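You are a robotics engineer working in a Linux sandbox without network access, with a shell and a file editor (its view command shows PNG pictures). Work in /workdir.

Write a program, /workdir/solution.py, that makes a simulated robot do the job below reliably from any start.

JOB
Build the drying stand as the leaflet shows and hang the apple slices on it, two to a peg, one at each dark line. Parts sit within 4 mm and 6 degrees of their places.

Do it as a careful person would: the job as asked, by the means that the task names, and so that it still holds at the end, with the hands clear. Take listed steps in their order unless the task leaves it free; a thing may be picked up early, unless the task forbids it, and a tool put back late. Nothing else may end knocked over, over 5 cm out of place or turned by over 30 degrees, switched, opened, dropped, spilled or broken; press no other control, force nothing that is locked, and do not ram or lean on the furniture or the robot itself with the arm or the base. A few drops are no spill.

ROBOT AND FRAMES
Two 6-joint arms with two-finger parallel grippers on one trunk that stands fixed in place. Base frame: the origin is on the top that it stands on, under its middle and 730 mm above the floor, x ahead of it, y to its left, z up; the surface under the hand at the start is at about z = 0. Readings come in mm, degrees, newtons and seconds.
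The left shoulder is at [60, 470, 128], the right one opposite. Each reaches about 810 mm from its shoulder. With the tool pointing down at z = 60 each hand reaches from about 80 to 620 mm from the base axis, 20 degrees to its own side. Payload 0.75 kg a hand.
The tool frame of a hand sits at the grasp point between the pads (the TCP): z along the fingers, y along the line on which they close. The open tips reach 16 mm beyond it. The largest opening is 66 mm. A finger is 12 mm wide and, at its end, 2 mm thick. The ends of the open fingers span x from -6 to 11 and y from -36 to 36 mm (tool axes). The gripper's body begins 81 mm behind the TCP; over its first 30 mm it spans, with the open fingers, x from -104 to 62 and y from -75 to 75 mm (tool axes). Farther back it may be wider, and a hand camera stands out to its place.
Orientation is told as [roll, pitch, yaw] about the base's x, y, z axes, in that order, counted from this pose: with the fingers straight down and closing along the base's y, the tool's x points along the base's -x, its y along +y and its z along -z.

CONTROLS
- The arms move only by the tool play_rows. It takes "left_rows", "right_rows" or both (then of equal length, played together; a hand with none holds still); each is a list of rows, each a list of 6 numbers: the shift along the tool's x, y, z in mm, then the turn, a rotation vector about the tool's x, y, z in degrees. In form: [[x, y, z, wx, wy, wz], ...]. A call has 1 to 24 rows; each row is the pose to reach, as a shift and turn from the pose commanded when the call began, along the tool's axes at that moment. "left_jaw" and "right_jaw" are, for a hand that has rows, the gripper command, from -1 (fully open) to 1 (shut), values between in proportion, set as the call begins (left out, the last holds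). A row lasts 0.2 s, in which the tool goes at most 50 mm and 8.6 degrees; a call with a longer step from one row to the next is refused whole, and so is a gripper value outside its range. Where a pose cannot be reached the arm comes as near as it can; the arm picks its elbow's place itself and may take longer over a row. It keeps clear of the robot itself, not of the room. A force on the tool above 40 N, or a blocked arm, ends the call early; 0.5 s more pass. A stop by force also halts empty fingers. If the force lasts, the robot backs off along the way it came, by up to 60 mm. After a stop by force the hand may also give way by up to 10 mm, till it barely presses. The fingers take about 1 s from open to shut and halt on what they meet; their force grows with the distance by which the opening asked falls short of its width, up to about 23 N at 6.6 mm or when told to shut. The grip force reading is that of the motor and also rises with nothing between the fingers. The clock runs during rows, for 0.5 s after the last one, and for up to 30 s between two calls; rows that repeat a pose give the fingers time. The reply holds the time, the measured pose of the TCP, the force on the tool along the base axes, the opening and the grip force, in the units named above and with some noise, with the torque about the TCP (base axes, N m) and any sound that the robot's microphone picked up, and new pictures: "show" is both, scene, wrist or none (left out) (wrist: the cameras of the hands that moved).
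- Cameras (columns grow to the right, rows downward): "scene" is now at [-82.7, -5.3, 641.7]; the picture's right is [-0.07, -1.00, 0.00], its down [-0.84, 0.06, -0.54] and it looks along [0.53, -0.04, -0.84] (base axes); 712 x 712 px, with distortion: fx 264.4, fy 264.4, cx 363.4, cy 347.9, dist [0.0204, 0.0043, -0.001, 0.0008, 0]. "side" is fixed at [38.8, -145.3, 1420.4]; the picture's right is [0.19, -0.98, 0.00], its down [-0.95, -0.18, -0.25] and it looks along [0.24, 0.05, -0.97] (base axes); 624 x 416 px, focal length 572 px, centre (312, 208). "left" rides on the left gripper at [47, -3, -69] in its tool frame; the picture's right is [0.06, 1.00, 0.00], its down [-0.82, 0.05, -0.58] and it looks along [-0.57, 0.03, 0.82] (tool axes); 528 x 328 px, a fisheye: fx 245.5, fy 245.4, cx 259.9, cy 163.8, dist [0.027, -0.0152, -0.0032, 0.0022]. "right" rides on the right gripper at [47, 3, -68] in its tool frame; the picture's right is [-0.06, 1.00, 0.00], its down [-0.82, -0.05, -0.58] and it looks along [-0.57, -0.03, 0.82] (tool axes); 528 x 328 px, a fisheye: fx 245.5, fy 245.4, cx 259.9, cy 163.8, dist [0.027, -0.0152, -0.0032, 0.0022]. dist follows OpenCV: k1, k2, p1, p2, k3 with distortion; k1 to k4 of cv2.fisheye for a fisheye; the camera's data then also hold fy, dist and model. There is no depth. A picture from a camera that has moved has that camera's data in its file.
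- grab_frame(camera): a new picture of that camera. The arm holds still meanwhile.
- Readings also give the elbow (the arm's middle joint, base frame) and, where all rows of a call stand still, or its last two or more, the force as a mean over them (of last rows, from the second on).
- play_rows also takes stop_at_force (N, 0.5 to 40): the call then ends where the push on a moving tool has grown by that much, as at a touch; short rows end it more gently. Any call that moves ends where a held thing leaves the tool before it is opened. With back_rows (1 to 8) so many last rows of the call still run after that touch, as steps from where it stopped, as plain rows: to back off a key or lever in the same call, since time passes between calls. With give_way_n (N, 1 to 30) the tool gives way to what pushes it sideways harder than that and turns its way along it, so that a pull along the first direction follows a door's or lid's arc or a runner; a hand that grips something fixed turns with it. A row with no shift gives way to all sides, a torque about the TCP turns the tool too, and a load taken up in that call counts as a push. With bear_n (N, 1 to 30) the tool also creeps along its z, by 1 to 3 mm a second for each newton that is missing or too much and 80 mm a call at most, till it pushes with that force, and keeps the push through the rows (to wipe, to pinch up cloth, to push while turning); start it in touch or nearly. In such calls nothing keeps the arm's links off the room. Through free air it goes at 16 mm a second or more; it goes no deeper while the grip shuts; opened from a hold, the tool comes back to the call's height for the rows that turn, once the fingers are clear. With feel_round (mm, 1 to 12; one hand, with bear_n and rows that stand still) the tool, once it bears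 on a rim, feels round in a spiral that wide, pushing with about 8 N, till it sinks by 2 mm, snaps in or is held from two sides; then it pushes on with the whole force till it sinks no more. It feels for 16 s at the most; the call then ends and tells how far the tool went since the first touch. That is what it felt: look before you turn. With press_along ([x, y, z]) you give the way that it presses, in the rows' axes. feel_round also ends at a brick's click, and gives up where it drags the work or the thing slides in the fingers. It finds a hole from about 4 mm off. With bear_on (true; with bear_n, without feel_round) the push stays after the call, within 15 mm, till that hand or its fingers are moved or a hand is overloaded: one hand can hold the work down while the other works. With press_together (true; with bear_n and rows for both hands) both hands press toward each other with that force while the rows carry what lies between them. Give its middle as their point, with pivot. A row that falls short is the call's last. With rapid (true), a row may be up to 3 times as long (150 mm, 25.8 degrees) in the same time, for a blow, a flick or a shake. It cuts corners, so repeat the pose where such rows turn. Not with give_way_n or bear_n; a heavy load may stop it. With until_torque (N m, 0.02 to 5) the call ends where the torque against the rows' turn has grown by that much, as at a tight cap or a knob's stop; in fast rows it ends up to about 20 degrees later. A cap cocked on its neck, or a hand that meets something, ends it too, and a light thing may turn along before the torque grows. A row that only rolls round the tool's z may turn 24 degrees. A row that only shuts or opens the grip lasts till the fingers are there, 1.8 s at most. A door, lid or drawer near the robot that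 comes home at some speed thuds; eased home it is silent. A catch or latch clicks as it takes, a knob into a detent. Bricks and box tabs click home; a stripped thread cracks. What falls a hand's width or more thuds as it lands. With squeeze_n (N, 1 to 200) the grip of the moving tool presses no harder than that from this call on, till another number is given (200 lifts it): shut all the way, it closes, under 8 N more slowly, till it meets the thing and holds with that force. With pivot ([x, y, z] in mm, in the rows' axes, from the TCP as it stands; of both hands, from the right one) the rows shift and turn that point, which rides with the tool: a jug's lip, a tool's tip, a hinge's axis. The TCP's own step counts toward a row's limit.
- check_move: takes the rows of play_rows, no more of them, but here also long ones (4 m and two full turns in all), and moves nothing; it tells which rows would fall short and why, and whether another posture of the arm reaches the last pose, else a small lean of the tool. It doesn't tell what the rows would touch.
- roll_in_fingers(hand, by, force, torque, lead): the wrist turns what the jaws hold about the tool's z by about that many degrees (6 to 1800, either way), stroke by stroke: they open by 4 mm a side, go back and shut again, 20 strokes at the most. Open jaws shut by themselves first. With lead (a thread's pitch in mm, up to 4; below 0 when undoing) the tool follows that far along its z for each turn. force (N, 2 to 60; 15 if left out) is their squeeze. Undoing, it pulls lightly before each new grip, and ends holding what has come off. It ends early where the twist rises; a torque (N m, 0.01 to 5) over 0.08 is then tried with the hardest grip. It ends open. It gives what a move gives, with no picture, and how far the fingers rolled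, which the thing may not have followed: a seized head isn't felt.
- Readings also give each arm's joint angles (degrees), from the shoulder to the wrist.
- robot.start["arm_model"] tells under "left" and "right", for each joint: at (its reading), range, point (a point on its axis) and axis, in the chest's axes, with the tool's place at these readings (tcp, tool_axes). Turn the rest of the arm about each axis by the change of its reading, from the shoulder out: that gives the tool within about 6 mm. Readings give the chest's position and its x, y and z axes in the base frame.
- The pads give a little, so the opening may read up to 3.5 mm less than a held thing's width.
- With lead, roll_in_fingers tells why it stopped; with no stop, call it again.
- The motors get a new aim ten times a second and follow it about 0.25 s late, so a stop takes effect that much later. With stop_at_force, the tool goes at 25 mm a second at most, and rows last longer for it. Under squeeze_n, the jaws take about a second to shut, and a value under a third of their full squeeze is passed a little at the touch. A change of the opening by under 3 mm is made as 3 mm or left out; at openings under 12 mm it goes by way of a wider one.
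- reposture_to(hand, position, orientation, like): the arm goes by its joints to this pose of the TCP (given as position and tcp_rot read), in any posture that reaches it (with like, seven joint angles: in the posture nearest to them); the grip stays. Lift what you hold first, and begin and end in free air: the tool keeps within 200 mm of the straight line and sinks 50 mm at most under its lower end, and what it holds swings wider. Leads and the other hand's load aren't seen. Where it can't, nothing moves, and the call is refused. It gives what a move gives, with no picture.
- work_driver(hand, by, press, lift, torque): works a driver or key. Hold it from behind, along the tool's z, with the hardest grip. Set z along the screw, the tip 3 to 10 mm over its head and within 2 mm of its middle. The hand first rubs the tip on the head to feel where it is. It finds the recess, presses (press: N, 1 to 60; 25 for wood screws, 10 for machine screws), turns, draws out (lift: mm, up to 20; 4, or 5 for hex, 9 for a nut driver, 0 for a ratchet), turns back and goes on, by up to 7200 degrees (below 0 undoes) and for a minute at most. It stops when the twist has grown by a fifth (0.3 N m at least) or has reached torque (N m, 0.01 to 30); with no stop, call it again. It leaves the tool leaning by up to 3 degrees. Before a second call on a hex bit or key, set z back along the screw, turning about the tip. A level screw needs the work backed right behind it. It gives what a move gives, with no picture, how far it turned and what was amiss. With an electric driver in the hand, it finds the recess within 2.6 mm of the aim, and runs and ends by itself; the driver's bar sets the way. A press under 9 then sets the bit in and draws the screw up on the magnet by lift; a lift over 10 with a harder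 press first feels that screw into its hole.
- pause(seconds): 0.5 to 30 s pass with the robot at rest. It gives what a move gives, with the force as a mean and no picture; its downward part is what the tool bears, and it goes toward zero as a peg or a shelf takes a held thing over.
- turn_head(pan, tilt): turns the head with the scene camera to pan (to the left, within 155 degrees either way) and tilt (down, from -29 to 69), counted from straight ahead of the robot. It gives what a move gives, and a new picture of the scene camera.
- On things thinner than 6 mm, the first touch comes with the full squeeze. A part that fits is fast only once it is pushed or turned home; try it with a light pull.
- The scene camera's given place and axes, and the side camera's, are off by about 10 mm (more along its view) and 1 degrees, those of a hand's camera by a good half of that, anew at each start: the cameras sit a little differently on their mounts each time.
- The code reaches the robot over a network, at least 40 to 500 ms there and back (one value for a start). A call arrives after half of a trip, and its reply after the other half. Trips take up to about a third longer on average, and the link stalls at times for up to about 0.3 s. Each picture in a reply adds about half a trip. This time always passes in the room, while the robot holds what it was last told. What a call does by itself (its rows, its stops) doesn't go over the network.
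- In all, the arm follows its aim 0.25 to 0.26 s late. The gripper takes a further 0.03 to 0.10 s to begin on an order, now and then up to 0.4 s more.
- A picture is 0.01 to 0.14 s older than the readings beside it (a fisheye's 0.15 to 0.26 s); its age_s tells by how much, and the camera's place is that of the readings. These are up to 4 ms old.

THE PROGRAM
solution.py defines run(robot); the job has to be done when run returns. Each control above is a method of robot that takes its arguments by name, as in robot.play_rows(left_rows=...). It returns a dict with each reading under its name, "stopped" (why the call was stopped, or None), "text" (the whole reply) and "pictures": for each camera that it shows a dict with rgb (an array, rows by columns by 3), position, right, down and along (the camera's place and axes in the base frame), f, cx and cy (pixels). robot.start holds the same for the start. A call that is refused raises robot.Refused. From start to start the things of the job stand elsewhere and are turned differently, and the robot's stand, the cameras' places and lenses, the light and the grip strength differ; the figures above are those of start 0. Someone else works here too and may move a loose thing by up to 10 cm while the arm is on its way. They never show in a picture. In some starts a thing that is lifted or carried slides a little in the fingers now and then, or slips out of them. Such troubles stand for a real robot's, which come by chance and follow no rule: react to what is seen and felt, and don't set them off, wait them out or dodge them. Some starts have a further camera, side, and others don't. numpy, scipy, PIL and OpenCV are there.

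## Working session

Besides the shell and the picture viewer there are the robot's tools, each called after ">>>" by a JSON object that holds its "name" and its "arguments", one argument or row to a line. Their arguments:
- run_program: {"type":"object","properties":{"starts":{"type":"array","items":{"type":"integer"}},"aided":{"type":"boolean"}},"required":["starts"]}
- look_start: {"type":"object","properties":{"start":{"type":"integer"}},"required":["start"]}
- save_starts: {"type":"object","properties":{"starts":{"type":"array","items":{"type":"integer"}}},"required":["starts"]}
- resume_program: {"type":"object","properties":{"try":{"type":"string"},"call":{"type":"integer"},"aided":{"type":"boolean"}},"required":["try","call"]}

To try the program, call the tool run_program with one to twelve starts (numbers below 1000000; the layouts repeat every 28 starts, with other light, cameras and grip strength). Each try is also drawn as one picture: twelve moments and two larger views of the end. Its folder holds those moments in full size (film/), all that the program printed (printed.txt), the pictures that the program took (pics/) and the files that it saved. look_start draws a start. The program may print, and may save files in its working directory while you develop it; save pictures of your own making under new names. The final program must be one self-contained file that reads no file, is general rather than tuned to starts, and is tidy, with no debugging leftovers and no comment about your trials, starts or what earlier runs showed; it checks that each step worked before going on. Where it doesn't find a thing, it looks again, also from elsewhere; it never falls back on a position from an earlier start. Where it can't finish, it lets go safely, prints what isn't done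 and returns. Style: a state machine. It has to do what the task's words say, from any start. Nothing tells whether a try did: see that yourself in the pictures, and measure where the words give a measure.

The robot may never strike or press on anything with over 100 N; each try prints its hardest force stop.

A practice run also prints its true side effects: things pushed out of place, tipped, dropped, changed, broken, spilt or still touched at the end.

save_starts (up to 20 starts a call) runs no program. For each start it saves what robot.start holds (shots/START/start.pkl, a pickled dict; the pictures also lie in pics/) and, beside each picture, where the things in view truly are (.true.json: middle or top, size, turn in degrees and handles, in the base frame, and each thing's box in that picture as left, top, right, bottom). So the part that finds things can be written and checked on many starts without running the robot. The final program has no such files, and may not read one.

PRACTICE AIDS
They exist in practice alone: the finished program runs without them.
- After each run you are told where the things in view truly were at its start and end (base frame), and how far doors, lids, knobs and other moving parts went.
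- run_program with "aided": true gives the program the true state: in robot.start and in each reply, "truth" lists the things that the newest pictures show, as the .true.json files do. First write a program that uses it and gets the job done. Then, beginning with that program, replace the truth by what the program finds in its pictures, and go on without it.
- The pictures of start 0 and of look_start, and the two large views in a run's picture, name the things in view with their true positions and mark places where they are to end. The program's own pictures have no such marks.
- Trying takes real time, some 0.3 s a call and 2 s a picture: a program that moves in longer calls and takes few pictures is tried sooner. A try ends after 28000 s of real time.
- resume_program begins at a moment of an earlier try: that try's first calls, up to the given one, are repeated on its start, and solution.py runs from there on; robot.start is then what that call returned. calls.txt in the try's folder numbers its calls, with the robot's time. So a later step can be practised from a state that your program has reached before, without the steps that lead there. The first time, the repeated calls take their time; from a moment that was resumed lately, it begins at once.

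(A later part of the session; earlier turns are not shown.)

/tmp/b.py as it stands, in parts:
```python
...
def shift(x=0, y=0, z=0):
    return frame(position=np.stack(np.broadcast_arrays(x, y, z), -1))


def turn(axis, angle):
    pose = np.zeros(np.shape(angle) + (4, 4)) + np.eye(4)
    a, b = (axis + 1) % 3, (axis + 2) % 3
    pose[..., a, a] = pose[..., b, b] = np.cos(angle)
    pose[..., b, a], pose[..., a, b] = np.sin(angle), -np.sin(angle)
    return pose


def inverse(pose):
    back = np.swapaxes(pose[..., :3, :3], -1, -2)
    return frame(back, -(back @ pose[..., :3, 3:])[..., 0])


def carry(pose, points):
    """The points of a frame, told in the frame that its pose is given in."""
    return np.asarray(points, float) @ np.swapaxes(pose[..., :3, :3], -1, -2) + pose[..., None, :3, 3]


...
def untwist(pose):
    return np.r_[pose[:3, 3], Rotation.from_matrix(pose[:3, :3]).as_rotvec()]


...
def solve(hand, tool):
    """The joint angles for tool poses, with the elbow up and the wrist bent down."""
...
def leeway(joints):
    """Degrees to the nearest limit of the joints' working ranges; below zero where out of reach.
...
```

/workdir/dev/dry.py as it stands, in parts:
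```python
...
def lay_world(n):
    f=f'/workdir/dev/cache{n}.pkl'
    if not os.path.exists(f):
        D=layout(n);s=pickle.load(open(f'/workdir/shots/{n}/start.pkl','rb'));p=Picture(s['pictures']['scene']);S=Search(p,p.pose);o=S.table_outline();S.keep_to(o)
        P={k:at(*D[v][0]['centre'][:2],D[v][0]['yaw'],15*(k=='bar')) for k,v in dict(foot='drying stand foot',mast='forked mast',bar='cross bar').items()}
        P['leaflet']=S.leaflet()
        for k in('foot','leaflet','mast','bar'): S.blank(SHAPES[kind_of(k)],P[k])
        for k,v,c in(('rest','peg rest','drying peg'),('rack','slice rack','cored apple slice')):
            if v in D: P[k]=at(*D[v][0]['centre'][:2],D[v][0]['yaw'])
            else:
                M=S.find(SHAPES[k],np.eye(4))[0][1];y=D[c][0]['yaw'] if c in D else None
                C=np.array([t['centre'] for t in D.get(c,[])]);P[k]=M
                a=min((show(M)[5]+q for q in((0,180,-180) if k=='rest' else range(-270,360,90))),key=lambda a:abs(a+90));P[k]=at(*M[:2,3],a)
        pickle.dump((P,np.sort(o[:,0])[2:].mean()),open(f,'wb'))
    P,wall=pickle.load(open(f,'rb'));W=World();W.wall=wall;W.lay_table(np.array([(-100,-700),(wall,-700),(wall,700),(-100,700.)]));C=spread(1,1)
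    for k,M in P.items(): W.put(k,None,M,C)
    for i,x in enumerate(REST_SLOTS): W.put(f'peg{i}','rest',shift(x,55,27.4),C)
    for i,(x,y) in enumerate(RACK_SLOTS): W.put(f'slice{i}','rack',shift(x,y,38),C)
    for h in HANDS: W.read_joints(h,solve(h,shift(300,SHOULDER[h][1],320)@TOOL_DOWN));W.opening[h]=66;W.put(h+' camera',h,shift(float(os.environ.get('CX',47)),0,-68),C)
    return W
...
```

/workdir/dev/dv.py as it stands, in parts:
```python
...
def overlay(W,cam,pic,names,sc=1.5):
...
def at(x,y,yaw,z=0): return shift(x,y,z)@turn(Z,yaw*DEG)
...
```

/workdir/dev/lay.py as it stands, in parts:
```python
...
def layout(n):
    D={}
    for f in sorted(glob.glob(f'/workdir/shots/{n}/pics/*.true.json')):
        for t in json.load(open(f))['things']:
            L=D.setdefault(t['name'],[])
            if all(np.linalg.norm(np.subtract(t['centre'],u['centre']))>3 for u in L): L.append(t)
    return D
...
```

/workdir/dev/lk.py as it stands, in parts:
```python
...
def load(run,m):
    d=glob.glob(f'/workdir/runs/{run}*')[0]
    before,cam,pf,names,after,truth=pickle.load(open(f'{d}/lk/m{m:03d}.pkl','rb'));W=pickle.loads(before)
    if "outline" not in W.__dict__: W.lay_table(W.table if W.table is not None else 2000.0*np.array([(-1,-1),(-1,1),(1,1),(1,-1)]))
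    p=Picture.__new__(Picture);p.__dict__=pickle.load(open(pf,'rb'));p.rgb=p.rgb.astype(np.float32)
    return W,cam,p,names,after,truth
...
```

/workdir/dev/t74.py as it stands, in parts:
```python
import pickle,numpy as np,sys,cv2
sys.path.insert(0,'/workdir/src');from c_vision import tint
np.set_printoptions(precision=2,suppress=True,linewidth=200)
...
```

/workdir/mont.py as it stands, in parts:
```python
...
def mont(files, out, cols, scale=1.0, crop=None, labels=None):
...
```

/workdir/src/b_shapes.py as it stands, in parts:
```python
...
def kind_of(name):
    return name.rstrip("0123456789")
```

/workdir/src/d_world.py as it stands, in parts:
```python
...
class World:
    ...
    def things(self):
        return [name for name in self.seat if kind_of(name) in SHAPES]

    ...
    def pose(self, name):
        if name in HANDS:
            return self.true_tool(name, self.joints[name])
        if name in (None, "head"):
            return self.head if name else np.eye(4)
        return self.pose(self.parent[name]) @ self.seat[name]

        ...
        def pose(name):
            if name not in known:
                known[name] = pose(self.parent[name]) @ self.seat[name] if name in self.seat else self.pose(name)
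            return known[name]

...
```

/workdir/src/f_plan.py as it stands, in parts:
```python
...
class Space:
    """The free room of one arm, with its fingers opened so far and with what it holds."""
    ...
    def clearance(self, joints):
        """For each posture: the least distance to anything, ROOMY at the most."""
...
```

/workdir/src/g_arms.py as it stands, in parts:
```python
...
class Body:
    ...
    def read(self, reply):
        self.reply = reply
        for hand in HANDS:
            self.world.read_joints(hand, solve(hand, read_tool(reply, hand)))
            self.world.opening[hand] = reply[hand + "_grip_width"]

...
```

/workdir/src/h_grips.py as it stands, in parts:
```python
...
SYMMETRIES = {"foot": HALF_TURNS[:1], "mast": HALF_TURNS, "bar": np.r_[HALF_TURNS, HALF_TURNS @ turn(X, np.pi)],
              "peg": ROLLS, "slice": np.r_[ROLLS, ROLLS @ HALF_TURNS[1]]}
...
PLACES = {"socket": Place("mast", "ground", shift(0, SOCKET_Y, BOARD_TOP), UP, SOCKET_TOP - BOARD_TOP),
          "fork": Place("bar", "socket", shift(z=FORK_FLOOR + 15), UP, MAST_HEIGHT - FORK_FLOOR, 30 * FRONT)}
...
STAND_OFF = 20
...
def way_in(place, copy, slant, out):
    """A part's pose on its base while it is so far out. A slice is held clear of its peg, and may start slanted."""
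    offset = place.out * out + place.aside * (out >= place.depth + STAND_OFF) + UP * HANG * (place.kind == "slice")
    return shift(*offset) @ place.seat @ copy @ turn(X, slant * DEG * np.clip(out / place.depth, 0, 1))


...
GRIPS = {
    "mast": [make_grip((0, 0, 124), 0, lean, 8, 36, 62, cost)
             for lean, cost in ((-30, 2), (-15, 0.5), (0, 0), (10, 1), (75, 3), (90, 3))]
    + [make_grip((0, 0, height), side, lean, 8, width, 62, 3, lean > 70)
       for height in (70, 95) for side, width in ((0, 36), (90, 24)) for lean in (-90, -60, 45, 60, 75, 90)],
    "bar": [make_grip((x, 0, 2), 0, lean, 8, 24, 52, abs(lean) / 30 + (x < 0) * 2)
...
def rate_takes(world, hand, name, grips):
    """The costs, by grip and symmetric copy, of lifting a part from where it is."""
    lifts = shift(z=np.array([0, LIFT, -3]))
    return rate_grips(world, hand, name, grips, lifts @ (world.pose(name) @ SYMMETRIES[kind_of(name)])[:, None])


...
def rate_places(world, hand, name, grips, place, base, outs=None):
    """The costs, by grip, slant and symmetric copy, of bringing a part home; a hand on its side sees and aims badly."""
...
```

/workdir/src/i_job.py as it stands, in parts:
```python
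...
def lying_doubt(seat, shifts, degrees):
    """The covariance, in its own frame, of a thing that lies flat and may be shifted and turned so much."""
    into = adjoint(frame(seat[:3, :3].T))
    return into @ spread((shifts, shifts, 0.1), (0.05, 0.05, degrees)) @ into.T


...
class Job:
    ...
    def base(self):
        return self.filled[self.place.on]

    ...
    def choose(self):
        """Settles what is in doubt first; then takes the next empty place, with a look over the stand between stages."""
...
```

```bash
cd /workdir; python dev/sm.py 035_start123 | cut -c1-420; python dev/sm.py 035 | cut -c1-260 | grep -E '^#|ADJUST|RECOVER|SEEK|PUT_DOWN|Trouble' | awk '/start123/{s=1;next} /^#/{s=0} !s'
```

```text
# 035_start123

c22 s R lp22,p9,p-0, [ 0. -0. -0.6 0. 0.4 -0.2]
c53 f R lp18,p7,p1, [-0.4 0.2 0.1 -0.4 0.2 -0. ]
c84 h1 R lp17,p10,p2,p0, [-0. -0.7 0. 1. 0. 0.5]
c123 h2 R lp20,12,p4,p1, [ 0.1 -0.8 -0.1 1.8 -0. 1. ]
c160 h3 L lp21,16,p9,p1, [-0.2 -0.5 0. 1.3 -0. -1.2]
c197 h4 L lp16,p8,p0, [ 0. -0.9 -0. 1.1 -0. 0.1] INSPECT
c239 i3 R lt68, [-0. 0.8 -0.1 0.6 0. -0.6]
c272 i1 R lt67, [ 0.5 -0.6 -0.4 -0.1 0. -0.8]
c303 i4 R lt69, [ 0.6 0.1 -0.1 0.1 0. -0.7]
c335 i2 R lt69, [-0.7 1.4 0. 0.2 -0. -0.3]
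c368 o3 R lt23, [ 0.3 1. -0.1 -0.6 -0. -0.1]
c400 o1 
   !! Trouble in PICK: no hand can bring a slice to the outer line of peg 1
    RECOVER SEEK
c411 o1 
   !! Trouble in PICK: no hand can bring a slice to the outer line of peg 1
    RECOVER SEEK
c420 o1 
   !! Trouble in PICK: no hand can bring a slice to the outer line of peg 1
    RECOVER SEEK
c429 o1 
   !! Trouble in PICK: no hand can bring a slice to the outer line of peg 1
    RECOVER SEEK
c438 o1 
   !! Trouble in PICK: no hand can bring a slice to the outer line of peg 1
    RECOVER SEEK
c447 o1 
   !! Trouble in PICK: no hand can bring a slice to the outer line of peg 1
    RECOVER SEEK
c456 o1 
   !! Trouble in PICK: no hand can bring a slice to the outer line of peg 1
    RECOVER SEEK
c465 o1 
   !! Trouble in PICK: no hand can bring a slice to the outer line of peg 1
    RECOVER SEEK
c474 o1 
   !! Trouble in PICK: no hand can bring a slice to the outer line of peg 1
    RECOVER SEEK
c483 o1 
   !! Trouble in PICK: no hand can bring a slice to the outer line of peg 1
    RECOVER SEEK
c492 o1 
   !! Trouble in PICK: no hand can bring a slice to the outer line of peg 1
    RECOVER GIVE_UP
   !! undone ['inner line of peg 1', 'outer line of peg 1', 'outer line of peg 4', 'outer line of peg 2']
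   
# 035_start120
   !! Trouble in PUSH: the mast is not where it should be <m114 c107 r bar:0.93>
    RECOVER WITHDRAW37, lp18,p11,11,p11,11, WITHDRAW [-0.1 0.1 0.1 -0.1 -0.2 -0.2]
# 035_start121
# 035_start122
   !! Trouble in PUSH: the foot is not where it should be <m83 c53 r mast:0.99>
    RECOVER WITHDRAW45, l
   !! Trouble in LINE_UP: the foot is not where it should be <m93 c66 r mast:0.99>
    RECOVERR lp
   !! Trouble in PUSH: the foot is not where it should be <m112 c86 r mast:0.99>
    RECOVER WITHDRAW39, l
   !! Trouble in LINE_UP: the foot is not where it should be <m120 c96 r mast:1.00>
    RECOVERR lp30,19,p6,p0, [-0. 0. 0.5 -0.6 -0.1 -0. ]
# 035_start124
   !! Trouble in PICK: the bar is not where it should be <m83 c61 r bar:0.00>
    RECOVER SEEK
   !! Trouble in BRING: the right arm was stopped: stopped in row 5 (right hand): the held thing left the tool; the commanded pose is now the measured one
    RECOVER SEEK
# 035_start125
   !! Trouble in BRING: the foot is not where it should be <m71 c42 l mast:0.93>
    RECOVERL
   !! Trouble in BRING: the foot is not where it should be <m82 c54 l mast:0.93>
    RECOVERL lp22,p9,p-1, [ 0. -0.1 -1.1 0. -0.1 -0.2]
# 035_start126
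   !! Trouble in PICK: the bar is not where it should be <m87 c60 r bar:0.00>
    RECOVER SEEK
   !! Trouble in PICK: the right arm was stopped: stopped in row 8 (right hand): the held thing left the tool; the commanded pose is now the measured one
    RECOVER SEEK
# 035_start127
   !! Trouble in HAND_OVER: the right arm can't reach there
    RECOVERL>R lp17,p10,p2,p0, [ 0. -0.5 -0. 1.4 -0. 0.1] INSPECT
# 035_start128
# 035_start129
   !! Trouble in BRING: the bar is not where it should be <m113 c111 r p3:0.91>
    RECOVERR lp21,17,p12,p5,p1, [ 0. -0.7 0.1 0.7 -0. 0.3]
c301 ADJUST h2 3,p0, [-0. -0.5 -0. 1.5 -0. 0. ] INSPECT
# 035_start130
# 035_start131
```

```bash
cd /workdir; cat dev/ck.py; cat > dev/t100.py <<'E'
import sys,glob,pickle
sys.path[:0]=['/workdir/src','/workdir/dev']
from i_job import *
np.set_printoptions(precision=1,suppress=True,linewidth=170)
for f in sorted(glob.glob('/workdir/runs/035_start123/ck/*PICK*'))[-13:-9]:
    n,j=pickle.load(open(f,'rb'));W=j.world
    print(f.split('/')[-1],j.goal)
    for nm in j.filled.values(): print('  ',nm,W.pose(nm)[:3,3],(untwist(inverse(PLACES[[g for g in j.filled if j.filled[g]==nm][0]].seat)@W.seat[nm])/np.repeat([1,DEG],3)) if nm!='foot' else '') if nm in('foot','peg0','peg1','peg2','peg3') or 'slice' in nm else 0
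    print('  leaflet',W.pose('leaflet')[:3,3],np.arctan2(W.pose('leaflet')[1,0],W.pose('leaflet')[0,0])/DEG)
    spare=[n for n in W.things() if kind_of(n)=='slice' and n not in j.filled.values()]
    for hand in HANDS:
        print('  ',hand,'places',rate_places(W,hand,spare[0],GRIPS['slice'],j.place,W.pose(j.base)).min(2).T.round(1).tolist(),'takes',rate_takes(W,hand,spare[0],GRIPS['slice']).min(1))
E
python dev/t100.py | tail -34; grep -n "== c4[01]" -A3 runs/035_start123/log.txt | grep -v "^[0-9]*-      c" | cut -c1-150 | head -30
```

```text
from dv import *
import glob,i_job as J
from i_job import *
def ck(run,tag):
    f=sorted(glob.glob(f'/workdir/runs/{run}*/ck/*{tag}*'))[0];return pickle.load(open(f,'rb'))[1]
def who(sp,q):
    out=[];B=sp.bodies
    for b in B:
        sp.bodies=[b];out.append(round(float(sp.clearance(q[None])[0]),1))
    sp.bodies=B;return out
   slice2 [ 547.  -179.   144.4] [-0.   0.9  0.   0.4 -0.  -3.1]
   slice7 [ 293.5 -177.4  145. ] [ 0.3  0.1 -0.1  0.3 -0.   0.5]
   slice6 [ 465.6 -179.3  144.6] [-0.7  1.4  0.   0.2 -0.  -0.3]
  leaflet [552.7 146.9   0. ] -93.69613210663991
   right places [[0.0, 0.0, 0.0, 0.0, inf, inf, inf], [2.8, 2.7, 2.8, 2.5, inf, inf, inf], [2.8, 2.7, 2.8, 2.5, inf, inf, inf]] takes [ 0.  0.  0.  0. inf inf inf]
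   left places [[inf, inf, inf, inf, inf, inf, inf], [inf, inf, inf, inf, inf, inf, inf], [inf, inf, inf, inf, inf, inf, inf]] takes [inf inf inf inf inf inf inf]
0400_PICK_827.4.pkl outer line of peg 1
   foot [ 420.9 -171.5    0.2] 
   peg3 [ 545.6 -212.9  153.2] [-0.4 -1.1 -0.1  2.5  0.  -2.2]
   peg2 [ 465.2 -212.6  153.4] [-0.1 -0.8 -0.3  2.4  0.   0.8]
   peg1 [ 375.3 -211.7  153.8] [-0.1 -1.2 -0.4  3.5 -0.  -2.1]
   peg0 [ 294.7 -211.3  154.7] [ 0.4 -1.   0.1  2.6 -0.   1.6]
   slice3 [ 376.7 -177.4  144.1] [ 0.1  0.8 -0.  -0.8 -0.  -0.1]
   slice2 [ 547.  -178.4  144.1] [ 0.1  0.8  0.1  0.3 -0.  -3.2]
   slice7 [ 293.6 -176.6  145.4] [ 0.3  0.5 -0.1  0.1 -0.   0.3]
   slice6 [ 465.9 -178.6  144.5] [-1.   1.3  0.   0.1  0.  -0.3]
   slice1 [ 378.5 -131.9  138.9] [ 0.3  1.  -0.1 -0.6 -0.  -0.1]
  leaflet [552.7 146.9   0. ] -93.69613210663991
   right places [[inf, inf, inf, inf, inf, inf, inf], [inf, inf, inf, inf, inf, inf, inf], [inf, inf, inf, inf, inf, inf, inf]] takes [ 0.  0.  0.  0. inf inf inf]
   left places [[inf, inf, inf, inf, inf, inf, inf], [inf, inf, inf, inf, inf, inf, inf], [inf, inf, inf, inf, inf, inf, inf]] takes [inf inf inf inf inf inf inf]
0411_PICK_852.7.pkl outer line of peg 1
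   foot [ 421.4 -172.    -0.1] 
   peg3 [ 545.7 -211.4  154.1] [-0.5 -2.1 -0.1  3.9 -0.  -2.6]
   peg2 [ 465.3 -211.5  153.7] [-0.1 -1.8 -0.3  2.4  0.   0.2]
   peg1 [ 375.5 -212.1  153.4] [-0.3 -1.  -0.5  3.5 -0.  -2.3]
   peg0 [ 294.8 -211.7  153.6] [ 0.4 -1.2 -0.   2.  -0.   1. ]
   slice3 [ 376.9 -177.7  143.7] [ 0.1  0.7 -0.1 -0.6 -0.  -0.1]
   slice2 [ 547.1 -178.1  144.4] [ 0.2  1.8 -0.   3.4 -0.1 -4.1]
   slice7 [ 292.9 -176.6  144. ] [ 1.3  0.2 -0.9 -0.8 -0.  -0.3]
   slice6 [ 466.7 -178.8  145.1] [-1.4  2.6  0.2 -1.9  0.   0.5]
   slice1 [ 378.6 -132.1  138.7] [ 0.3  0.8 -0.2 -0.5 -0.  -0.1]
  leaflet [552.7 146.9   0. ] -93.69613210663991
   right places [[inf, inf, inf, inf, inf, inf, inf], [inf, inf, inf, inf, inf, inf, inf], [inf, inf, inf, inf, inf, inf, inf]] takes [ 0.  0.  0.  0. inf inf inf]
   left places [[inf, inf, inf, inf, inf, inf, inf], [inf, inf, inf, inf, inf, inf, inf], [inf, inf, inf, inf, inf, inf, inf]] takes [inf inf inf inf inf inf inf]
519:== c400 t827 real960 CHOOSE slice1 outer line of peg 3 None
520:== c400 t827 real960 PICK slice1 outer line of peg 1 None
521-Trouble in PICK: no hand can bring a slice to the outer line of peg 1
522:== c400 t827 real960 RECOVER slice4 outer line of peg 1 None
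524:== c406 t842 real972 SURVEY slice4 outer line of peg 1 None
525-   m234 c407 s foot:0.96 mast:0.74 bar:0.91 p0:0.67 s7:0.90 s1:0.67 s3:0.56 p2:0.81 s6:0.87 p3:0.90 s2:0.96
526-   m235 c407 s rack:0.96 s0:0.90 s4:0.88 s5:0.92
527-   m236 c407 s rest:0.90
528:== c407 t842 real975 CHOOSE slice4 outer line of peg 1 None
529:== c407 t842 real975 SEEK slice4 outer line of peg 1 None
531-   m237 c411 r 
532-   m238 c411 r rack:0.82 s0:0.91 s4:0.95 s5:0.98
--
534:== c411 t853 real987 CHOOSE slice4 outer line of peg 1 None
535:== c411 t853 real987 PICK slice4 outer line of peg 1 None
536-Trouble in PICK: no hand can bring a slice to the outer line of peg 1
537:== c411 t853 real987 RECOVER slice4 outer line of peg 1 None
539:== c416 t865 real996 SURVEY slice4 outer line of peg 1 None
540-   m240 c417 s foot:0.96 mast:0.75 bar:0.90 p0:0.62 s7:0.91 s1:0.69 s3:0.62 p2:0.84 s6:0.86 p3:0.89 s2:0.96
541-   m241 c417 s rack:0.96 s0:0.90 s4:0.86 s5:0.94
542-   m242 c417 s rest:0.89
543:== c417 t865 real998 CHOOSE slice4 outer line of peg 1 None
544:== c417 t865 real998 SEEK slice4 outer line of peg 1 None
546-   m243 c420 r 
547-   m244 c420 r rack:0.66 s0:0.83 s4:0.86 s5:0.76
```

View /workdir/runs/035_start123/film.png

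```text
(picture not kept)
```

```bash
cd /workdir; cat > dev/t101.py <<'E'
import sys,glob,pickle,json
sys.path[:0]=['/workdir/src','/workdir/dev']
from i_job import *
np.set_printoptions(precision=1,suppress=True,linewidth=170)
for f in glob.glob('/workdir/shots/11/pics/*.true.json')+glob.glob('/workdir/shots/39/pics/*.true.json'):
    t=json.load(open(f))
    for x in (t if isinstance(t,list) else t.get('things',[])):
        if 'leaflet' in str(x.get('name')): print(f[-24:],{k:v for k,v in x.items() if k!='box'})
n,j=pickle.load(open(sorted(glob.glob('/workdir/runs/035_start123/ck/0400*PICK*'))[0],'rb'));W=j.world
pl=j.place;base=W.pose(j.base);name='slice4'
for gi in (1,3,0,2):
  g=GRIPS['slice'][gi]
  for slant in (0,-20,20,-30,30):
    poses=np.stack([base@way_in(pl,SYMMETRIES['slice'],slant,o) for o in (0,pl.depth,pl.depth+STAND_OFF,-8)],1)
    tools=poses@g.pose;tools=np.concatenate([tools[:,:1]@shift(z=np.array([-25,-60])),tools],1)
    sp=Space(W,'right',g.opening,[name],other_arm=False);q=solve('right',tools);cl=sp.clearance(q);lw=leeway(q).min(1)
    k=np.argmax(np.where(lw>0,cl.min(1),-99));
    B=sp.bodies;names=[n for n in W.things() if n!=name]+['trunk'];w=[]
    for b,nm in zip(B,names):
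        sp.bodies=[b];c=sp.clearance(q[k]).min()
        if c<6:w.append((nm,round(c,1)))
    print(gi,slant,'copy',k,'leeway %.0f'%lw[k],cl[k],w,'toolz',tools[k,2,:3,2].round(2))
E
python dev/t101.py; cat dev/dry.py | head -50
```

```text
/pics/000_side.true.json {'name': 'leaflet', 'centre': [548.0, 152.0, 133.0], 'size': [420.0, 193.0, 265.0], 'yaw': -93.0, 'tilt': 0, 'foot_top_z': [0.0, 265.0]}
pics/000_scene.true.json {'name': 'leaflet', 'centre': [548.0, 152.0, 133.0], 'size': [420.0, 193.0, 265.0], 'yaw': -93.0, 'tilt': 0, 'foot_top_z': [0.0, 265.0]}
pics/000_right.true.json {'name': 'leaflet', 'centre': [548.0, 152.0, 133.0], 'size': [420.0, 193.0, 265.0], 'yaw': -93.0, 'tilt': 0, 'foot_top_z': [0.0, 265.0]}
/pics/000_left.true.json {'name': 'leaflet', 'centre': [548.0, 152.0, 133.0], 'size': [420.0, 193.0, 265.0], 'yaw': -93.0, 'tilt': 0, 'foot_top_z': [0.0, 265.0]}
1 0 copy 27 leeway 22 [ 26.1  40.    8.8  -9.6 -15.6   8.1] [('leaflet', np.float64(-15.6))] toolz [ 0.7 -0.1 -0.7]
1 -20 copy 2 leeway 15 [13.9 28.9 -5.   3.3 -4.8 -3.4] [('leaflet', np.float64(-5.0)), ('peg3', np.float64(3.3))] toolz [ 0.5 -0.1 -0.9]
1 20 copy 27 leeway 23 [26.1 40.   8.8  3.3 -2.3  8.1] [('leaflet', np.float64(-2.3)), ('peg3', np.float64(3.3))] toolz [ 0.7 -0.1 -0.7]
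1 -30 copy 2 leeway 15 [13.9 28.9 -5.   0.   4.7 -3.4] [('leaflet', np.float64(-5.0)), ('peg3', np.float64(0.0))] toolz [ 0.5 -0.1 -0.9]
1 30 copy 27 leeway 11 [26.1 40.   8.8  0.  -2.8  8.1] [('slice6', np.float64(-2.8)), ('peg3', np.float64(0.0)), ('bar', np.float64(5.1))] toolz [ 0.7 -0.1 -0.7]
3 0 copy 28 leeway 32 [ -9.   -1.   -4.   -1.3 -13.1  -4.3] [('leaflet', np.float64(-13.1)), ('slice1', np.float64(-9.0)), ('slice6', np.float64(-2.1))] toolz [ 0.9 -0.1 -0.5]
3 -20 copy 2 leeway 14 [16.5 31.2 -1.2  7.  -3.7  0.1] [('leaflet', np.float64(-3.7))] toolz [ 0.5 -0.1 -0.9]
3 20 copy 27 leeway 23 [27.2 40.  12.8  7.  -0.  10.3] [('leaflet', np.float64(-0.0))] toolz [ 0.7 -0.1 -0.7]
3 -30 copy 2 leeway 14 [16.5 31.2 -1.2  3.5  6.5  0.1] [('leaflet', np.float64(-1.2)), ('peg3', np.float64(3.5))] toolz [ 0.5 -0.1 -0.9]
3 30 copy 27 leeway 11 [27.2 40.  12.8  2.8 -1.  10.3] [('slice6', np.float64(-1.0)), ('peg3', np.float64(3.5))] toolz [ 0.7 -0.1 -0.7]
0 0 copy 4 leeway 4 [ 19.5  33.8  -0.8 -13.3 -15.9   0.4] [('leaflet', np.float64(-15.9))] toolz [ 0.5 -0.1 -0.9]
0 -20 copy 4 leeway 19 [19.5 33.8 -0.8  1.5 -9.2  0.4] [('leaflet', np.float64(-9.2)), ('peg3', np.float64(1.5))] toolz [ 0.5 -0.1 -0.9]
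0 20 copy 25 leeway 26 [25.5 39.9  6.7  1.5 -5.8  6.7] [('leaflet', np.float64(-5.8)), ('slice6', np.float64(5.6)), ('peg3', np.float64(1.5))] toolz [ 0.7 -0.1 -0.7]
0 -30 copy 4 leeway 6 [19.5 33.8 -0.8 -1.4  1.9  0.4] [('leaflet', np.float64(-0.8)), ('peg3', np.float64(-1.4))] toolz [ 0.5 -0.1 -0.9]
0 30 copy 24 leeway 11 [ 4.3 25.3 -9.6 -1.4 -7.6 -8.3] [('leaflet', np.float64(-9.6)), ('peg3', np.float64(-1.4))] toolz [ 0.5 -0.1 -0.9]
2 0 copy 30 leeway 31 [-15.3 -12.8 -11.8  -6.1 -14.9 -12.4] [('leaflet', np.float64(-14.9)), ('slice1', np.float64(-15.3)), ('slice6', np.float64(-7.5)), ('peg1', np.float64(4.8)), ('peg2', np.float64(-6.1)), ('mast', np.float64(2.3))] toolz [ 0.9 -0.1 -0.5]
2 -20 copy 0 leeway 11 [ 4.3 23.1 -9.6 -8.7 -9.6 -8.3] [('leaflet', np.float64(-9.6)), ('peg3', np.float64(2.0))] toolz [ 0.5 -0.1 -0.9]
2 20 copy 29 leeway 26 [15.3 30.8  7.2  2.  -3.2  0.4] [('leaflet', np.float64(-3.2)), ('slice6', np.float64(0.4)), ('peg3', np.float64(2.0))] toolz [ 0.7 -0.1 -0.7]
2 -30 copy 0 leeway 11 [ 4.3 23.1 -9.6 -1.1 -7.6 -8.3] [('leaflet', np.float64(-9.6)), ('peg3', np.float64(-1.1))] toolz [ 0.5 -0.1 -0.9]
2 30 copy 29 leeway 18 [15.3 30.8  7.2 -1.1  4.7  0.4] [('leaflet', np.float64(5.8)), ('slice6', np.float64(0.4)), ('peg3', np.float64(-1.1))] toolz [ 0.7 -0.1 -0.7]
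from dv import *
from h_grips import *
from lay import layout
import os
def lay_world(n):
    f=f'/workdir/dev/cache{n}.pkl'
    if not os.path.exists(f):
        D=layout(n);s=pickle.load(open(f'/workdir/shots/{n}/start.pkl','rb'));p=Picture(s['pictures']['scene']);S=Search(p,p.pose);o=S.table_outline();S.keep_to(o)
        P={k:at(*D[v][0]['centre'][:2],D[v][0]['yaw'],15*(k=='bar')) for k,v in dict(foot='drying stand foot',mast='forked mast',bar='cross bar').items()}
        P['leaflet']=S.leaflet()
        for k in('foot','leaflet','mast','bar'): S.blank(SHAPES[kind_of(k)],P[k])
        for k,v,c in(('rest','peg rest','drying peg'),('rack','slice rack','cored apple slice')):
            if v in D: P[k]=at(*D[v][0]['centre'][:2],D[v][0]['yaw'])
            else:
                M=S.find(SHAPES[k],np.eye(4))[0][1];y=D[c][0]['yaw'] if c in D else None
                C=np.array([t['centre'] for t in D.get(c,[])]);P[k]=M
                a=min((show(M)[5]+q for q in((0,180,-180) if k=='rest' else range(-270,360,90))),key=lambda a:abs(a+90));P[k]=at(*M[:2,3],a)
        pickle.dump((P,np.sort(o[:,0])[2:].mean()),open(f,'wb'))
    P,wall=pickle.load(open(f,'rb'));W=World();W.wall=wall;W.lay_table(np.array([(-100,-700),(wall,-700),(wall,700),(-100,700.)]));C=spread(1,1)
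    for k,M in P.items(): W.put(k,None,M,C)
    for i,x in enumerate(REST_SLOTS): W.put(f'peg{i}','rest',shift(x,55,27.4),C)
    for i,(x,y) in enumerate(RACK_SLOTS): W.put(f'slice{i}','rack',shift(x,y,38),C)
    for h in HANDS: W.read_joints(h,solve(h,shift(300,SHOULDER[h][1],320)@TOOL_DOWN));W.opening[h]=66;W.put(h+' camera',h,shift(float(os.environ.get('CX',47)),0,-68),C)
    return W
if __name__=='__main__':
  for n in map(int,sys.argv[1:]) if sys.argv[1:] else range(28):
    W=lay_world(n);filled={'ground':'foot'};out=[];t=time.time()
    for i,k in enumerate(working_order(W.pose('foot'))):
            p=PLACES[k];names=[m for m in W.things() if kind_of(m)==p.kind and m not in filled.values()]
            names.sort(key=lambda m:np.linalg.norm(W.pose(m)[:3,3]-SHOULDER['right']))
            m=names[0];pl=plan_picking(W,m,p,W.pose(filled[p.on]),collections.Counter())
            pp=plan_putting(W,pl.hand,m,pl.grip,p,W.pose(filled[p.on]),collections.Counter())
            out.append('%s%s%s%.0f'%(pl.hand[0].upper(),'>'*(pp.hand!=pl.hand),'/'*(pp.slant!=0),pl.cost));W.put(m,filled[p.on],p.seat,spread(1,1));filled[k]=m
            if i%4==1: out.append('|')
    print('%2d'%n,show(W.pose('foot'))[[0,1,5]].round(),'%.0f'%W.wall,*out,'%.0fs'%(time.time()-t))
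```

```bash
cd /workdir/dev; cat > t102.py <<'E'
import sys,glob,pickle,json
sys.path[:0]=['/workdir/src','/workdir/dev']
from i_job import *
from lay import layout
import dry
for n in range(28):
    D=layout(n);f=D['drying stand foot'][0];W=dry.lay_world(n)
    F=shift(*f['centre'][:2])@turn(Z,f['yaw']*DEG)
    l=D.get('leaflet',[None])[0];L=shift(*l['centre'][:2])@turn(Z,l['yaw']*DEG) if l else W.pose('leaflet')
    pts=np.array([(x,y,0) for x in np.linspace(-160,160,65) for y in np.linspace(-85,85,35)])
    q=carry(inverse(L)@F,pts);d=np.linalg.norm(np.maximum(abs(q[:,:2])-(210,96.5),0),axis=1).min()
    apex=carry(inverse(F)@L,[(210,0,0),(-210,0,0)]);apex=apex[np.linalg.norm(apex,axis=1).argmin()]
    e=(inverse(L)@W.pose('leaflet'));
    print(n,'yaw',f['yaw'],'gap %.0f'%d,'ridge end in foot',apex[:2].round(),'true' if l else 'est','err',e[:2,3].round(),round(np.arctan2(e[1,0],e[0,0])/DEG,1))
E
python t102.py; cat > t103.py <<'E'
import sys,glob,pickle,json
sys.path[:0]=['/workdir/src','/workdir/dev']
from i_job import *
from lay import layout
E=[]
for d in sorted(glob.glob('/workdir/runs/03[0235]_start*')):
    n=int(d.split('start')[1])%28;l=layout(n).get('leaflet',[None])[0];f=layout(n)['drying stand foot'][0]
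    fs=sorted(glob.glob(d+'/ck/*PICK*'))
    if not l or len(fs)<7: continue
    try: W=pickle.load(open(fs[6],'rb'))[1].world
    except Exception as x: continue
    L=shift(*l['centre'][:2])@turn(Z,l['yaw']*DEG);F=shift(*f['centre'][:2])@turn(Z,f['yaw']*DEG)
    a=carry(inverse(L)@F@inverse(W.pose('foot'))@W.pose('leaflet'),[(210,0,0)])[0]-(210,0,0);E.append(a[:2])
E=np.array(E);print(len(E),'end of ridge, est - true (along, across), rel. foot: mean',E.mean(0).round(1),'sd',E.std(0).round(1),np.sort(E[:,0]).round())
E
python t103.py
```

```text
0 yaw 180.0 gap 58 ridge end in foot [-138. -144.] est err [0. 0.] 0.0
1 yaw -97.0 gap 21 ridge end in foot [-131.  208.] est err [0. 0.] 0.0
2 yaw -176.0 gap 61 ridge end in foot [ -64. -162.] est err [0. 0.] 0.0
3 yaw 3.0 gap 126 ridge end in foot [ 96. 218.] est err [0. 0.] 0.0
4 yaw -2.0 gap 62 ridge end in foot [126. 162.] est err [0. 0.] 0.0
5 yaw -179.0 gap 21 ridge end in foot [-208. -107.] est err [0. 0.] 0.0
6 yaw -84.0 gap 48 ridge end in foot [100. 226.] est err [0. 0.] 0.0
7 yaw 166.0 gap 90 ridge end in foot [-166. -188.] est err [0. 0.] 0.0
8 yaw -167.0 gap 98 ridge end in foot [-195. -177.] est err [0. 0.] 0.0
9 yaw -95.0 gap 56 ridge end in foot [-131.  238.] est err [0. 0.] 0.0
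10 yaw -94.0 gap 38 ridge end in foot [-56. 220.] est err [0. 0.] 0.0
11 yaw 179.0 gap 42 ridge end in foot [-106. -127.] est err [0. 0.] 0.0
12 yaw -88.0 gap 73 ridge end in foot [-77. 258.] est err [0. 0.] 0.0
13 yaw 86.0 gap 69 ridge end in foot [   5. -263.] est err [0. 0.] 0.0
14 yaw 104.0 gap 123 ridge end in foot [  46. -300.] est err [0. 0.] 0.0
15 yaw -173.0 gap 58 ridge end in foot [-156. -144.] est err [0. 0.] 0.0
16 yaw 0.0 gap 136 ridge end in foot [116. 228.] true err [-23.   3.] -0.9
17 yaw -96.0 gap 17 ridge end in foot [-65. 209.] true err [-13.  24.] -0.8
18 yaw -90.0 gap 62 ridge end in foot [-26. 243.] est err [0. 0.] 0.0
19 yaw -2.0 gap 48 ridge end in foot [ 68. 140.] est err [0. 0.] 0.0
20 yaw 96.0 gap 106 ridge end in foot [  32. -287.] est err [0. 0.] 0.0
21 yaw -87.0 gap 42 ridge end in foot [-97. 222.] est err [0. 0.] 0.0
22 yaw 8.0 gap 75 ridge end in foot [274. 148.] est err [0. 0.] 0.0
23 yaw 87.0 gap 95 ridge end in foot [ 119. -284.] est err [0. 0.] 0.0
24 yaw 174.0 gap 45 ridge end in foot [ -74. -146.] est err [0. 0.] 0.0
25 yaw -171.0 gap 125 ridge end in foot [-132. -224.] est err [0. 0.] 0.0
26 yaw -163.0 gap 33 ridge end in foot [-163. -119.] est err [0. 0.] 0.0
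27 yaw -90.0 gap 88 ridge end in foot [-54. 277.] est err [0. 0.] 0.0
2 end of ridge, est - true (along, across), rel. foot: mean [-21.9   4.9] sd [18.6  2.9] [-41.  -3.]
```

```bash
cd /workdir/dev; cat lay.py; cat > t103.py <<'E'
import sys,glob,pickle,json
sys.path[:0]=['/workdir/src','/workdir/dev']
from i_job import *
from lay import layout
T={}
for f in glob.glob('/workdir/shots/*/pics/*.true.json'):
    t=json.load(open(f))
    for x in (t if isinstance(t,list) else t.get('things',[])):
        if x.get('name')=='leaflet': T.setdefault(int(f.split('/')[3])%28,set()).add((*x['centre'][:2],x['yaw'],*x['size']))
print({k:T[k] for k in sorted(T)})
E=[]
for d in sorted(glob.glob('/workdir/runs/03[0235]_start*')):
    n=int(d.split('start')[1])%28;f=layout(n)['drying stand foot'][0]
    fs=sorted(glob.glob(d+'/ck/*PICK*'))
    if n not in T or len(fs)<7: continue
    try: W=pickle.load(open(fs[6],'rb'))[1].world
    except Exception as x: continue
    l=list(T[n])[0];L=shift(*l[:2])@turn(Z,l[2]*DEG);F=shift(*f['centre'][:2])@turn(Z,f['yaw']*DEG)
    a=carry(inverse(L)@F@inverse(W.pose('foot'))@W.pose('leaflet'),[(210,0,0)])[0]-(210,0,0);print(d[-12:],n,a[:2].round())
E
python t103.py
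```

```text
import json,glob,numpy as np
def layout(n):
    D={}
    for f in sorted(glob.glob(f'/workdir/shots/{n}/pics/*.true.json')):
        for t in json.load(open(f))['things']:
            L=D.setdefault(t['name'],[])
            if all(np.linalg.norm(np.subtract(t['centre'],u['centre']))>3 for u in L): L.append(t)
    return D
if __name__=='__main__':
  for n in range(28):
    D=layout(n);f=D['drying stand foot'][0];a=np.radians(f['yaw']);R=np.array([[np.cos(a),-np.sin(a)],[np.sin(a),np.cos(a)]])
    far=[np.linalg.norm(f['centre'][:2]+R@[x,-80]-[60,-470]) for x in(-125,-45,45,125)];far2=[np.linalg.norm(f['centre'][:2]+R@[x,30]-[60,-470]) for x in(-125,125)]
    s=lambda k:' '.join('%4d,%4d,%4d'%(*t['centre'][:2],t['yaw']) for t in D.get(k,[])[:1]).ljust(14)
    print('%2d'%n,'F',s('drying stand foot'),'M',s('forked mast'),'B',s('cross bar'),'rest',s('peg rest'),'rack',s([k for k in D if 'rack' in k or 'slice r' in k or 'holder' in k][0]) if any('rack' in k for k in D) else '', 'L',*[s(k) for k in D if 'leaf' in k or 'instr' in k],np.round(far),np.round(far2))
  print(D.keys())
{11: {(548.0, 152.0, -93.0, 420.0, 193.0, 265.0)}, 16: {(484.0, 383.0, -97.0, 420.0, 193.0, 265.0)}, 17: {(578.0, 119.0, -90.0, 420.0, 193.0, 265.0)}, 24: {(505.0, 186.0, -85.0, 420.0, 193.0, 265.0)}}
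033_start108 24 [-6. 18.]
035_start123 11 [6. 5.]
035_start128 16 [-41.   8.]
035_start129 17 [-3.  2.]
```

```bash
cd /workdir/dev; cat dv.py | head -50; cat lk.py; ls ../runs/035_start128/pics | head -5; ls ../runs/035_start128/ck | head -4; grep -n "^   m" ../runs/035_start128/log.txt | head -12
```

```text
import sys,pickle,time;sys.path[:0]=['/workdir/src','/workdir']
from d_world import *
from mont import mont
np.set_printoptions(precision=2,suppress=True,linewidth=200)
def overlay(W,cam,pic,names,sc=1.5):
    im=(255*(pic.rgb[...,::-1]/255.)**.75).astype(np.uint8);im[pic.hidden>0]=im[pic.hidden>0]//2+np.array([50,0,50],np.uint8)
    im=cv2.resize(im,None,fx=sc,fy=sc,interpolation=cv2.INTER_CUBIC)
    if names:
        e=Edges(pic,W.bodies(cam,names),len(names))
        if len(e.body):
          off,st=e.measure(2)
          for p,o,s,c in zip(e.pixels,off,st,e.contrast):
            cv2.circle(im,tuple(((p+.5)*sc*16-8).astype(int)),int(8+sc*3),(0,255,0) if abs(o)<1.2 and s>10 else (0,0,255) if c>.1 else (255,128,0),-1,cv2.LINE_AA,4)
    return im
def tool(r,h): return frame(Rotation.from_euler('xyz',r[h+'_tcp_rot'],degrees=True).as_matrix(),r[h+'_position'])@TOOL_DOWN
def at(x,y,yaw,z=0): return shift(x,y,z)@turn(Z,yaw*DEG)
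def show(M): return np.r_[M[:3,3],Rotation.from_matrix(M[:3,:3]).as_euler('xyz',degrees=True)]
"""python lk.py RUN scale cols [crop=x0,y0,x1,y1] m1 m2r(raw) m3n(rematch) ..."""
from dv import *
import i_job,glob
def load(run,m):
    d=glob.glob(f'/workdir/runs/{run}*')[0]
    before,cam,pf,names,after,truth=pickle.load(open(f'{d}/lk/m{m:03d}.pkl','rb'));W=pickle.loads(before)
    if "outline" not in W.__dict__: W.lay_table(W.table if W.table is not None else 2000.0*np.array([(-1,-1),(-1,1),(1,1),(1,-1)]))
    p=Picture.__new__(Picture);p.__dict__=pickle.load(open(pf,'rb'));p.rgb=p.rgb.astype(np.float32)
    return W,cam,p,names,after,truth
if __name__=='__main__':
    run,sc,cols=sys.argv[1],float(sys.argv[2]),int(sys.argv[3]);ims=[];crop=None;lab=[]
    for a in sys.argv[4:]:
        if a.startswith('crop='): crop=[int(int(v)*sc) for v in a[5:].split(',')];continue
        W,cam,p,names,after,truth=load(run,int(a.rstrip('rnb')))
        if a[-1]=='n': print(a,{k:round(v,2) for k,v in W.match(cam,p,names).items()})
        elif a[-1]!='b': W.parent,W.seat,W.error=after['p'],after['s'],after['e']
        if a[-1]=='r': p.hidden[:]=0
        im=overlay(W,cam,p,[] if a[-1]=='r' else [n for n in W.things() if n!='leaflet'],sc)
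        ims.append(im[crop[1]:crop[3],crop[0]:crop[2]] if crop else im);lab.append(a)
    mont(ims,'/workdir/v/a.png',cols,1,labels=lab)
000_left.json
000_left.png
000_right.json
000_right.png
000_scene.json
0000_PREPARE_0.0.pkl
0005_SURVEY_7.7.pkl
0006_TOUR_7.7.pkl
0023_CHOOSE_61.0.pkl
2:   m1 c0 r right:0.99
3:   m2 c0 l left:0.98
7:   m3 c6 s foot:0.81
8:   m4 c6 s foot:1.00
9:   m5 c6 s rack:0.95 s0:0.93 s1:0.94 s2:0.90 s3:0.91 s4:0.90 s5:0.96 s6:0.93 s7:0.88
10:   m6 c6 s rack:0.52 s0:0.29 s1:0.19 s2:0.28 s3:0.19 s4:0.13 s5:0.15 s6:0.11 s7:0.11
11:   m7 c6 s rest:0.89 p0:0.83 p1:0.89 p2:0.92 p3:0.91
12:   m8 c6 s rest:0.87 p0:0.70 p1:0.74 p2:0.70 p3:0.71
13:   m9 c6 s bar:0.92
14:   m10 c6 s mast:0.39
15:   m11 c6 s mast:0.64
16:   m12 c6 s mast:0.50
```

```bash
cd /workdir/dev; cat > t104.py <<'E'
from lk import *
from i_job import *
from lay import layout
TRUE={11:(548,152,-93),16:(484,383,-97),17:(578,119,-90),24:(505,186,-85),2:(538,241,-95)}
def scene(d):
    W=pickle.load(open(glob.glob(d+'/ck/*_TOUR_*')[0],'rb'))[1].world
    return W,load(d.split('/')[-1],3)[2]
if __name__=='__main__':
  ims=[]
  for run in ('035_start123','035_start128','035_start129','033_start108','033_start114'):
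    d='/workdir/runs/'+run;W,p=scene(d);n=int(run.split('start')[1])%28;f=layout(n)['drying stand foot'][0]
    F=at(*f['centre'][:2],f['yaw']);L=at(*TRUE[n])
    def err(): return (carry(inverse(L)@W.pose('leaflet'),[(210,0,0)])[0]-(210,0,0))[:2].round()
    a=overlay(W,'scene',p,['leaflet'],2)[300:800,250:800];e0=err()
    s=W.choose('scene',p,'leaflet',None,[W.seat['leaflet']],lying_doubt(W.seat['leaflet'],20,3))
    print(run,e0,err(),s,'foot err',(W.pose('foot')-F)[:2,3].round())
    ims+=[a,overlay(W,'scene',p,['leaflet'],2)[300:800,250:800]]
  mont(ims[:8],'/workdir/v/a.png',4,0.7)
E
python t104.py
```

```text
Traceback (most recent call last):
  File "/workdir/dev/t104.py", line 11, in <module>
    d='/workdir/runs/'+run;W,p=scene(d);n=int(run.split('start')[1])%28;f=layout(n)['drying stand foot'][0]
                               ~~~~~^^^
  File "/workdir/dev/t104.py", line 7, in scene
    return W,load(d.split('/')[-1],3)[2]
             ~~~~^^^^^^^^^^^^^^^^^^^^
  File "/workdir/dev/lk.py", line 6, in load
    before,cam,pf,names,after,truth=pickle.load(open(f'{d}/lk/m{m:03d}.pkl','rb'));W=pickle.loads(before)
                                                ~~~~^^^^^^^^^^^^^^^^^^^^^^^^^^^^^
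FileNotFoundError: [Errno 2] No such file or directory: '/workdir/runs/035_start123/lk/m003.pkl'
```

View /workdir/v/a.png

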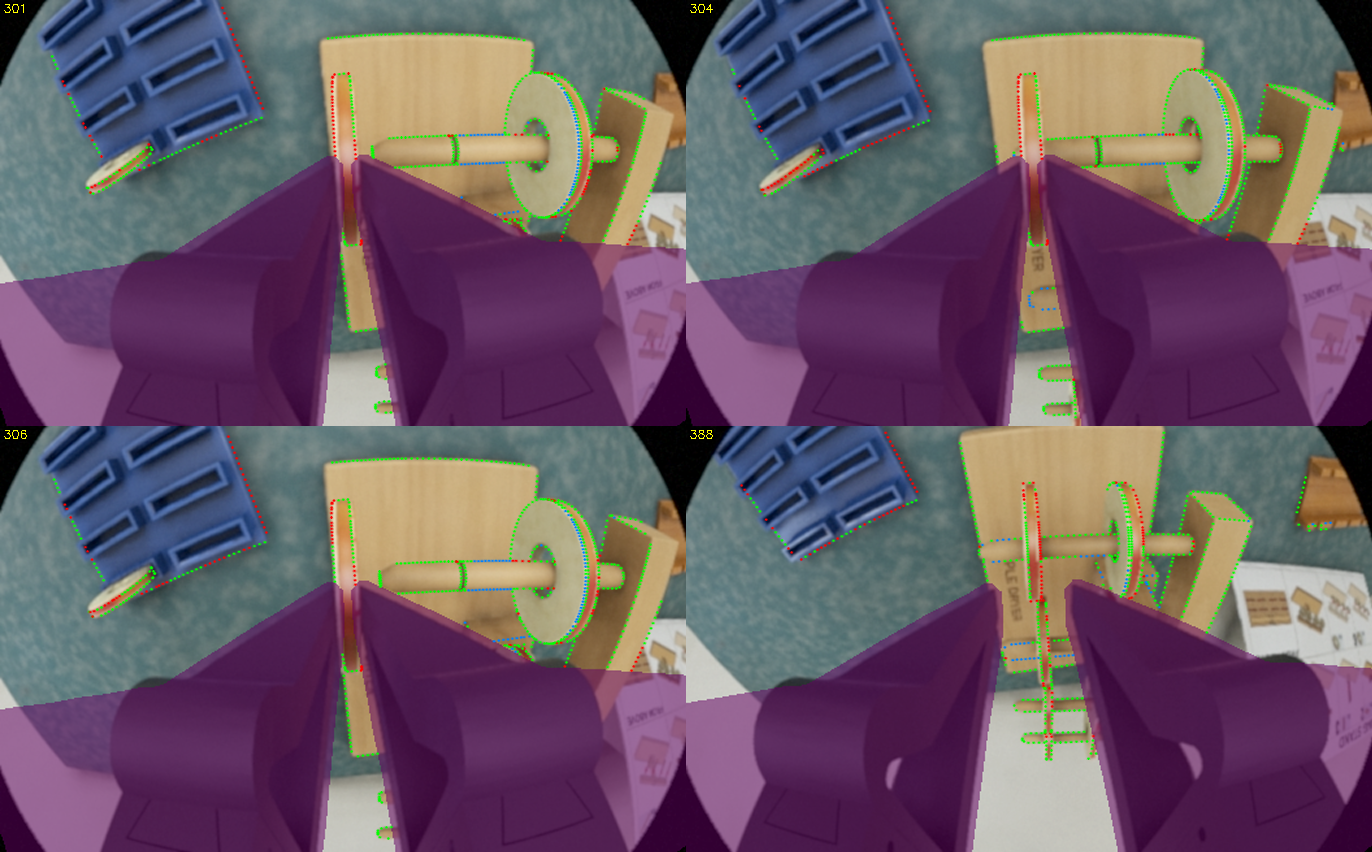

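```bash
cd /workdir/dev; python - <<'E'
s=open('t104.py').read()
s=s.replace("    return W,load(d.split('/')[-1],3)[2]","""    for f in sorted(glob.glob(d+'/lk/m0[0-3]*.pkl')):
        r=load(d.split('/')[-1],int(f[-7:-4]))
        if r[1]=='scene': return W,r[2]""")
open('t104.py','w').write(s)
E
python t104.py
```

```text
035_start123 [5. 2.] [ 3. -9.] {'leaflet': np.float64(0.9991787571739823)} foot err [-13.  -3.]
035_start128 [-38.  11.] [-23.   2.] {'leaflet': np.float64(0.9174620996341746)} foot err [13. 18.]
035_start129 [-13.   7.] [-11.   6.] {'leaflet': np.float64(0.8913276231180113)} foot err [1. 7.]
033_start108 [-8. 17.] [-10.  14.] {'leaflet': np.float64(0.9563722329657752)} foot err [12.  5.]
033_start114 [-9. 28.] [5. 7.] {'leaflet': np.float64(0.9270819497590626)} foot err [ 2. -6.]
```

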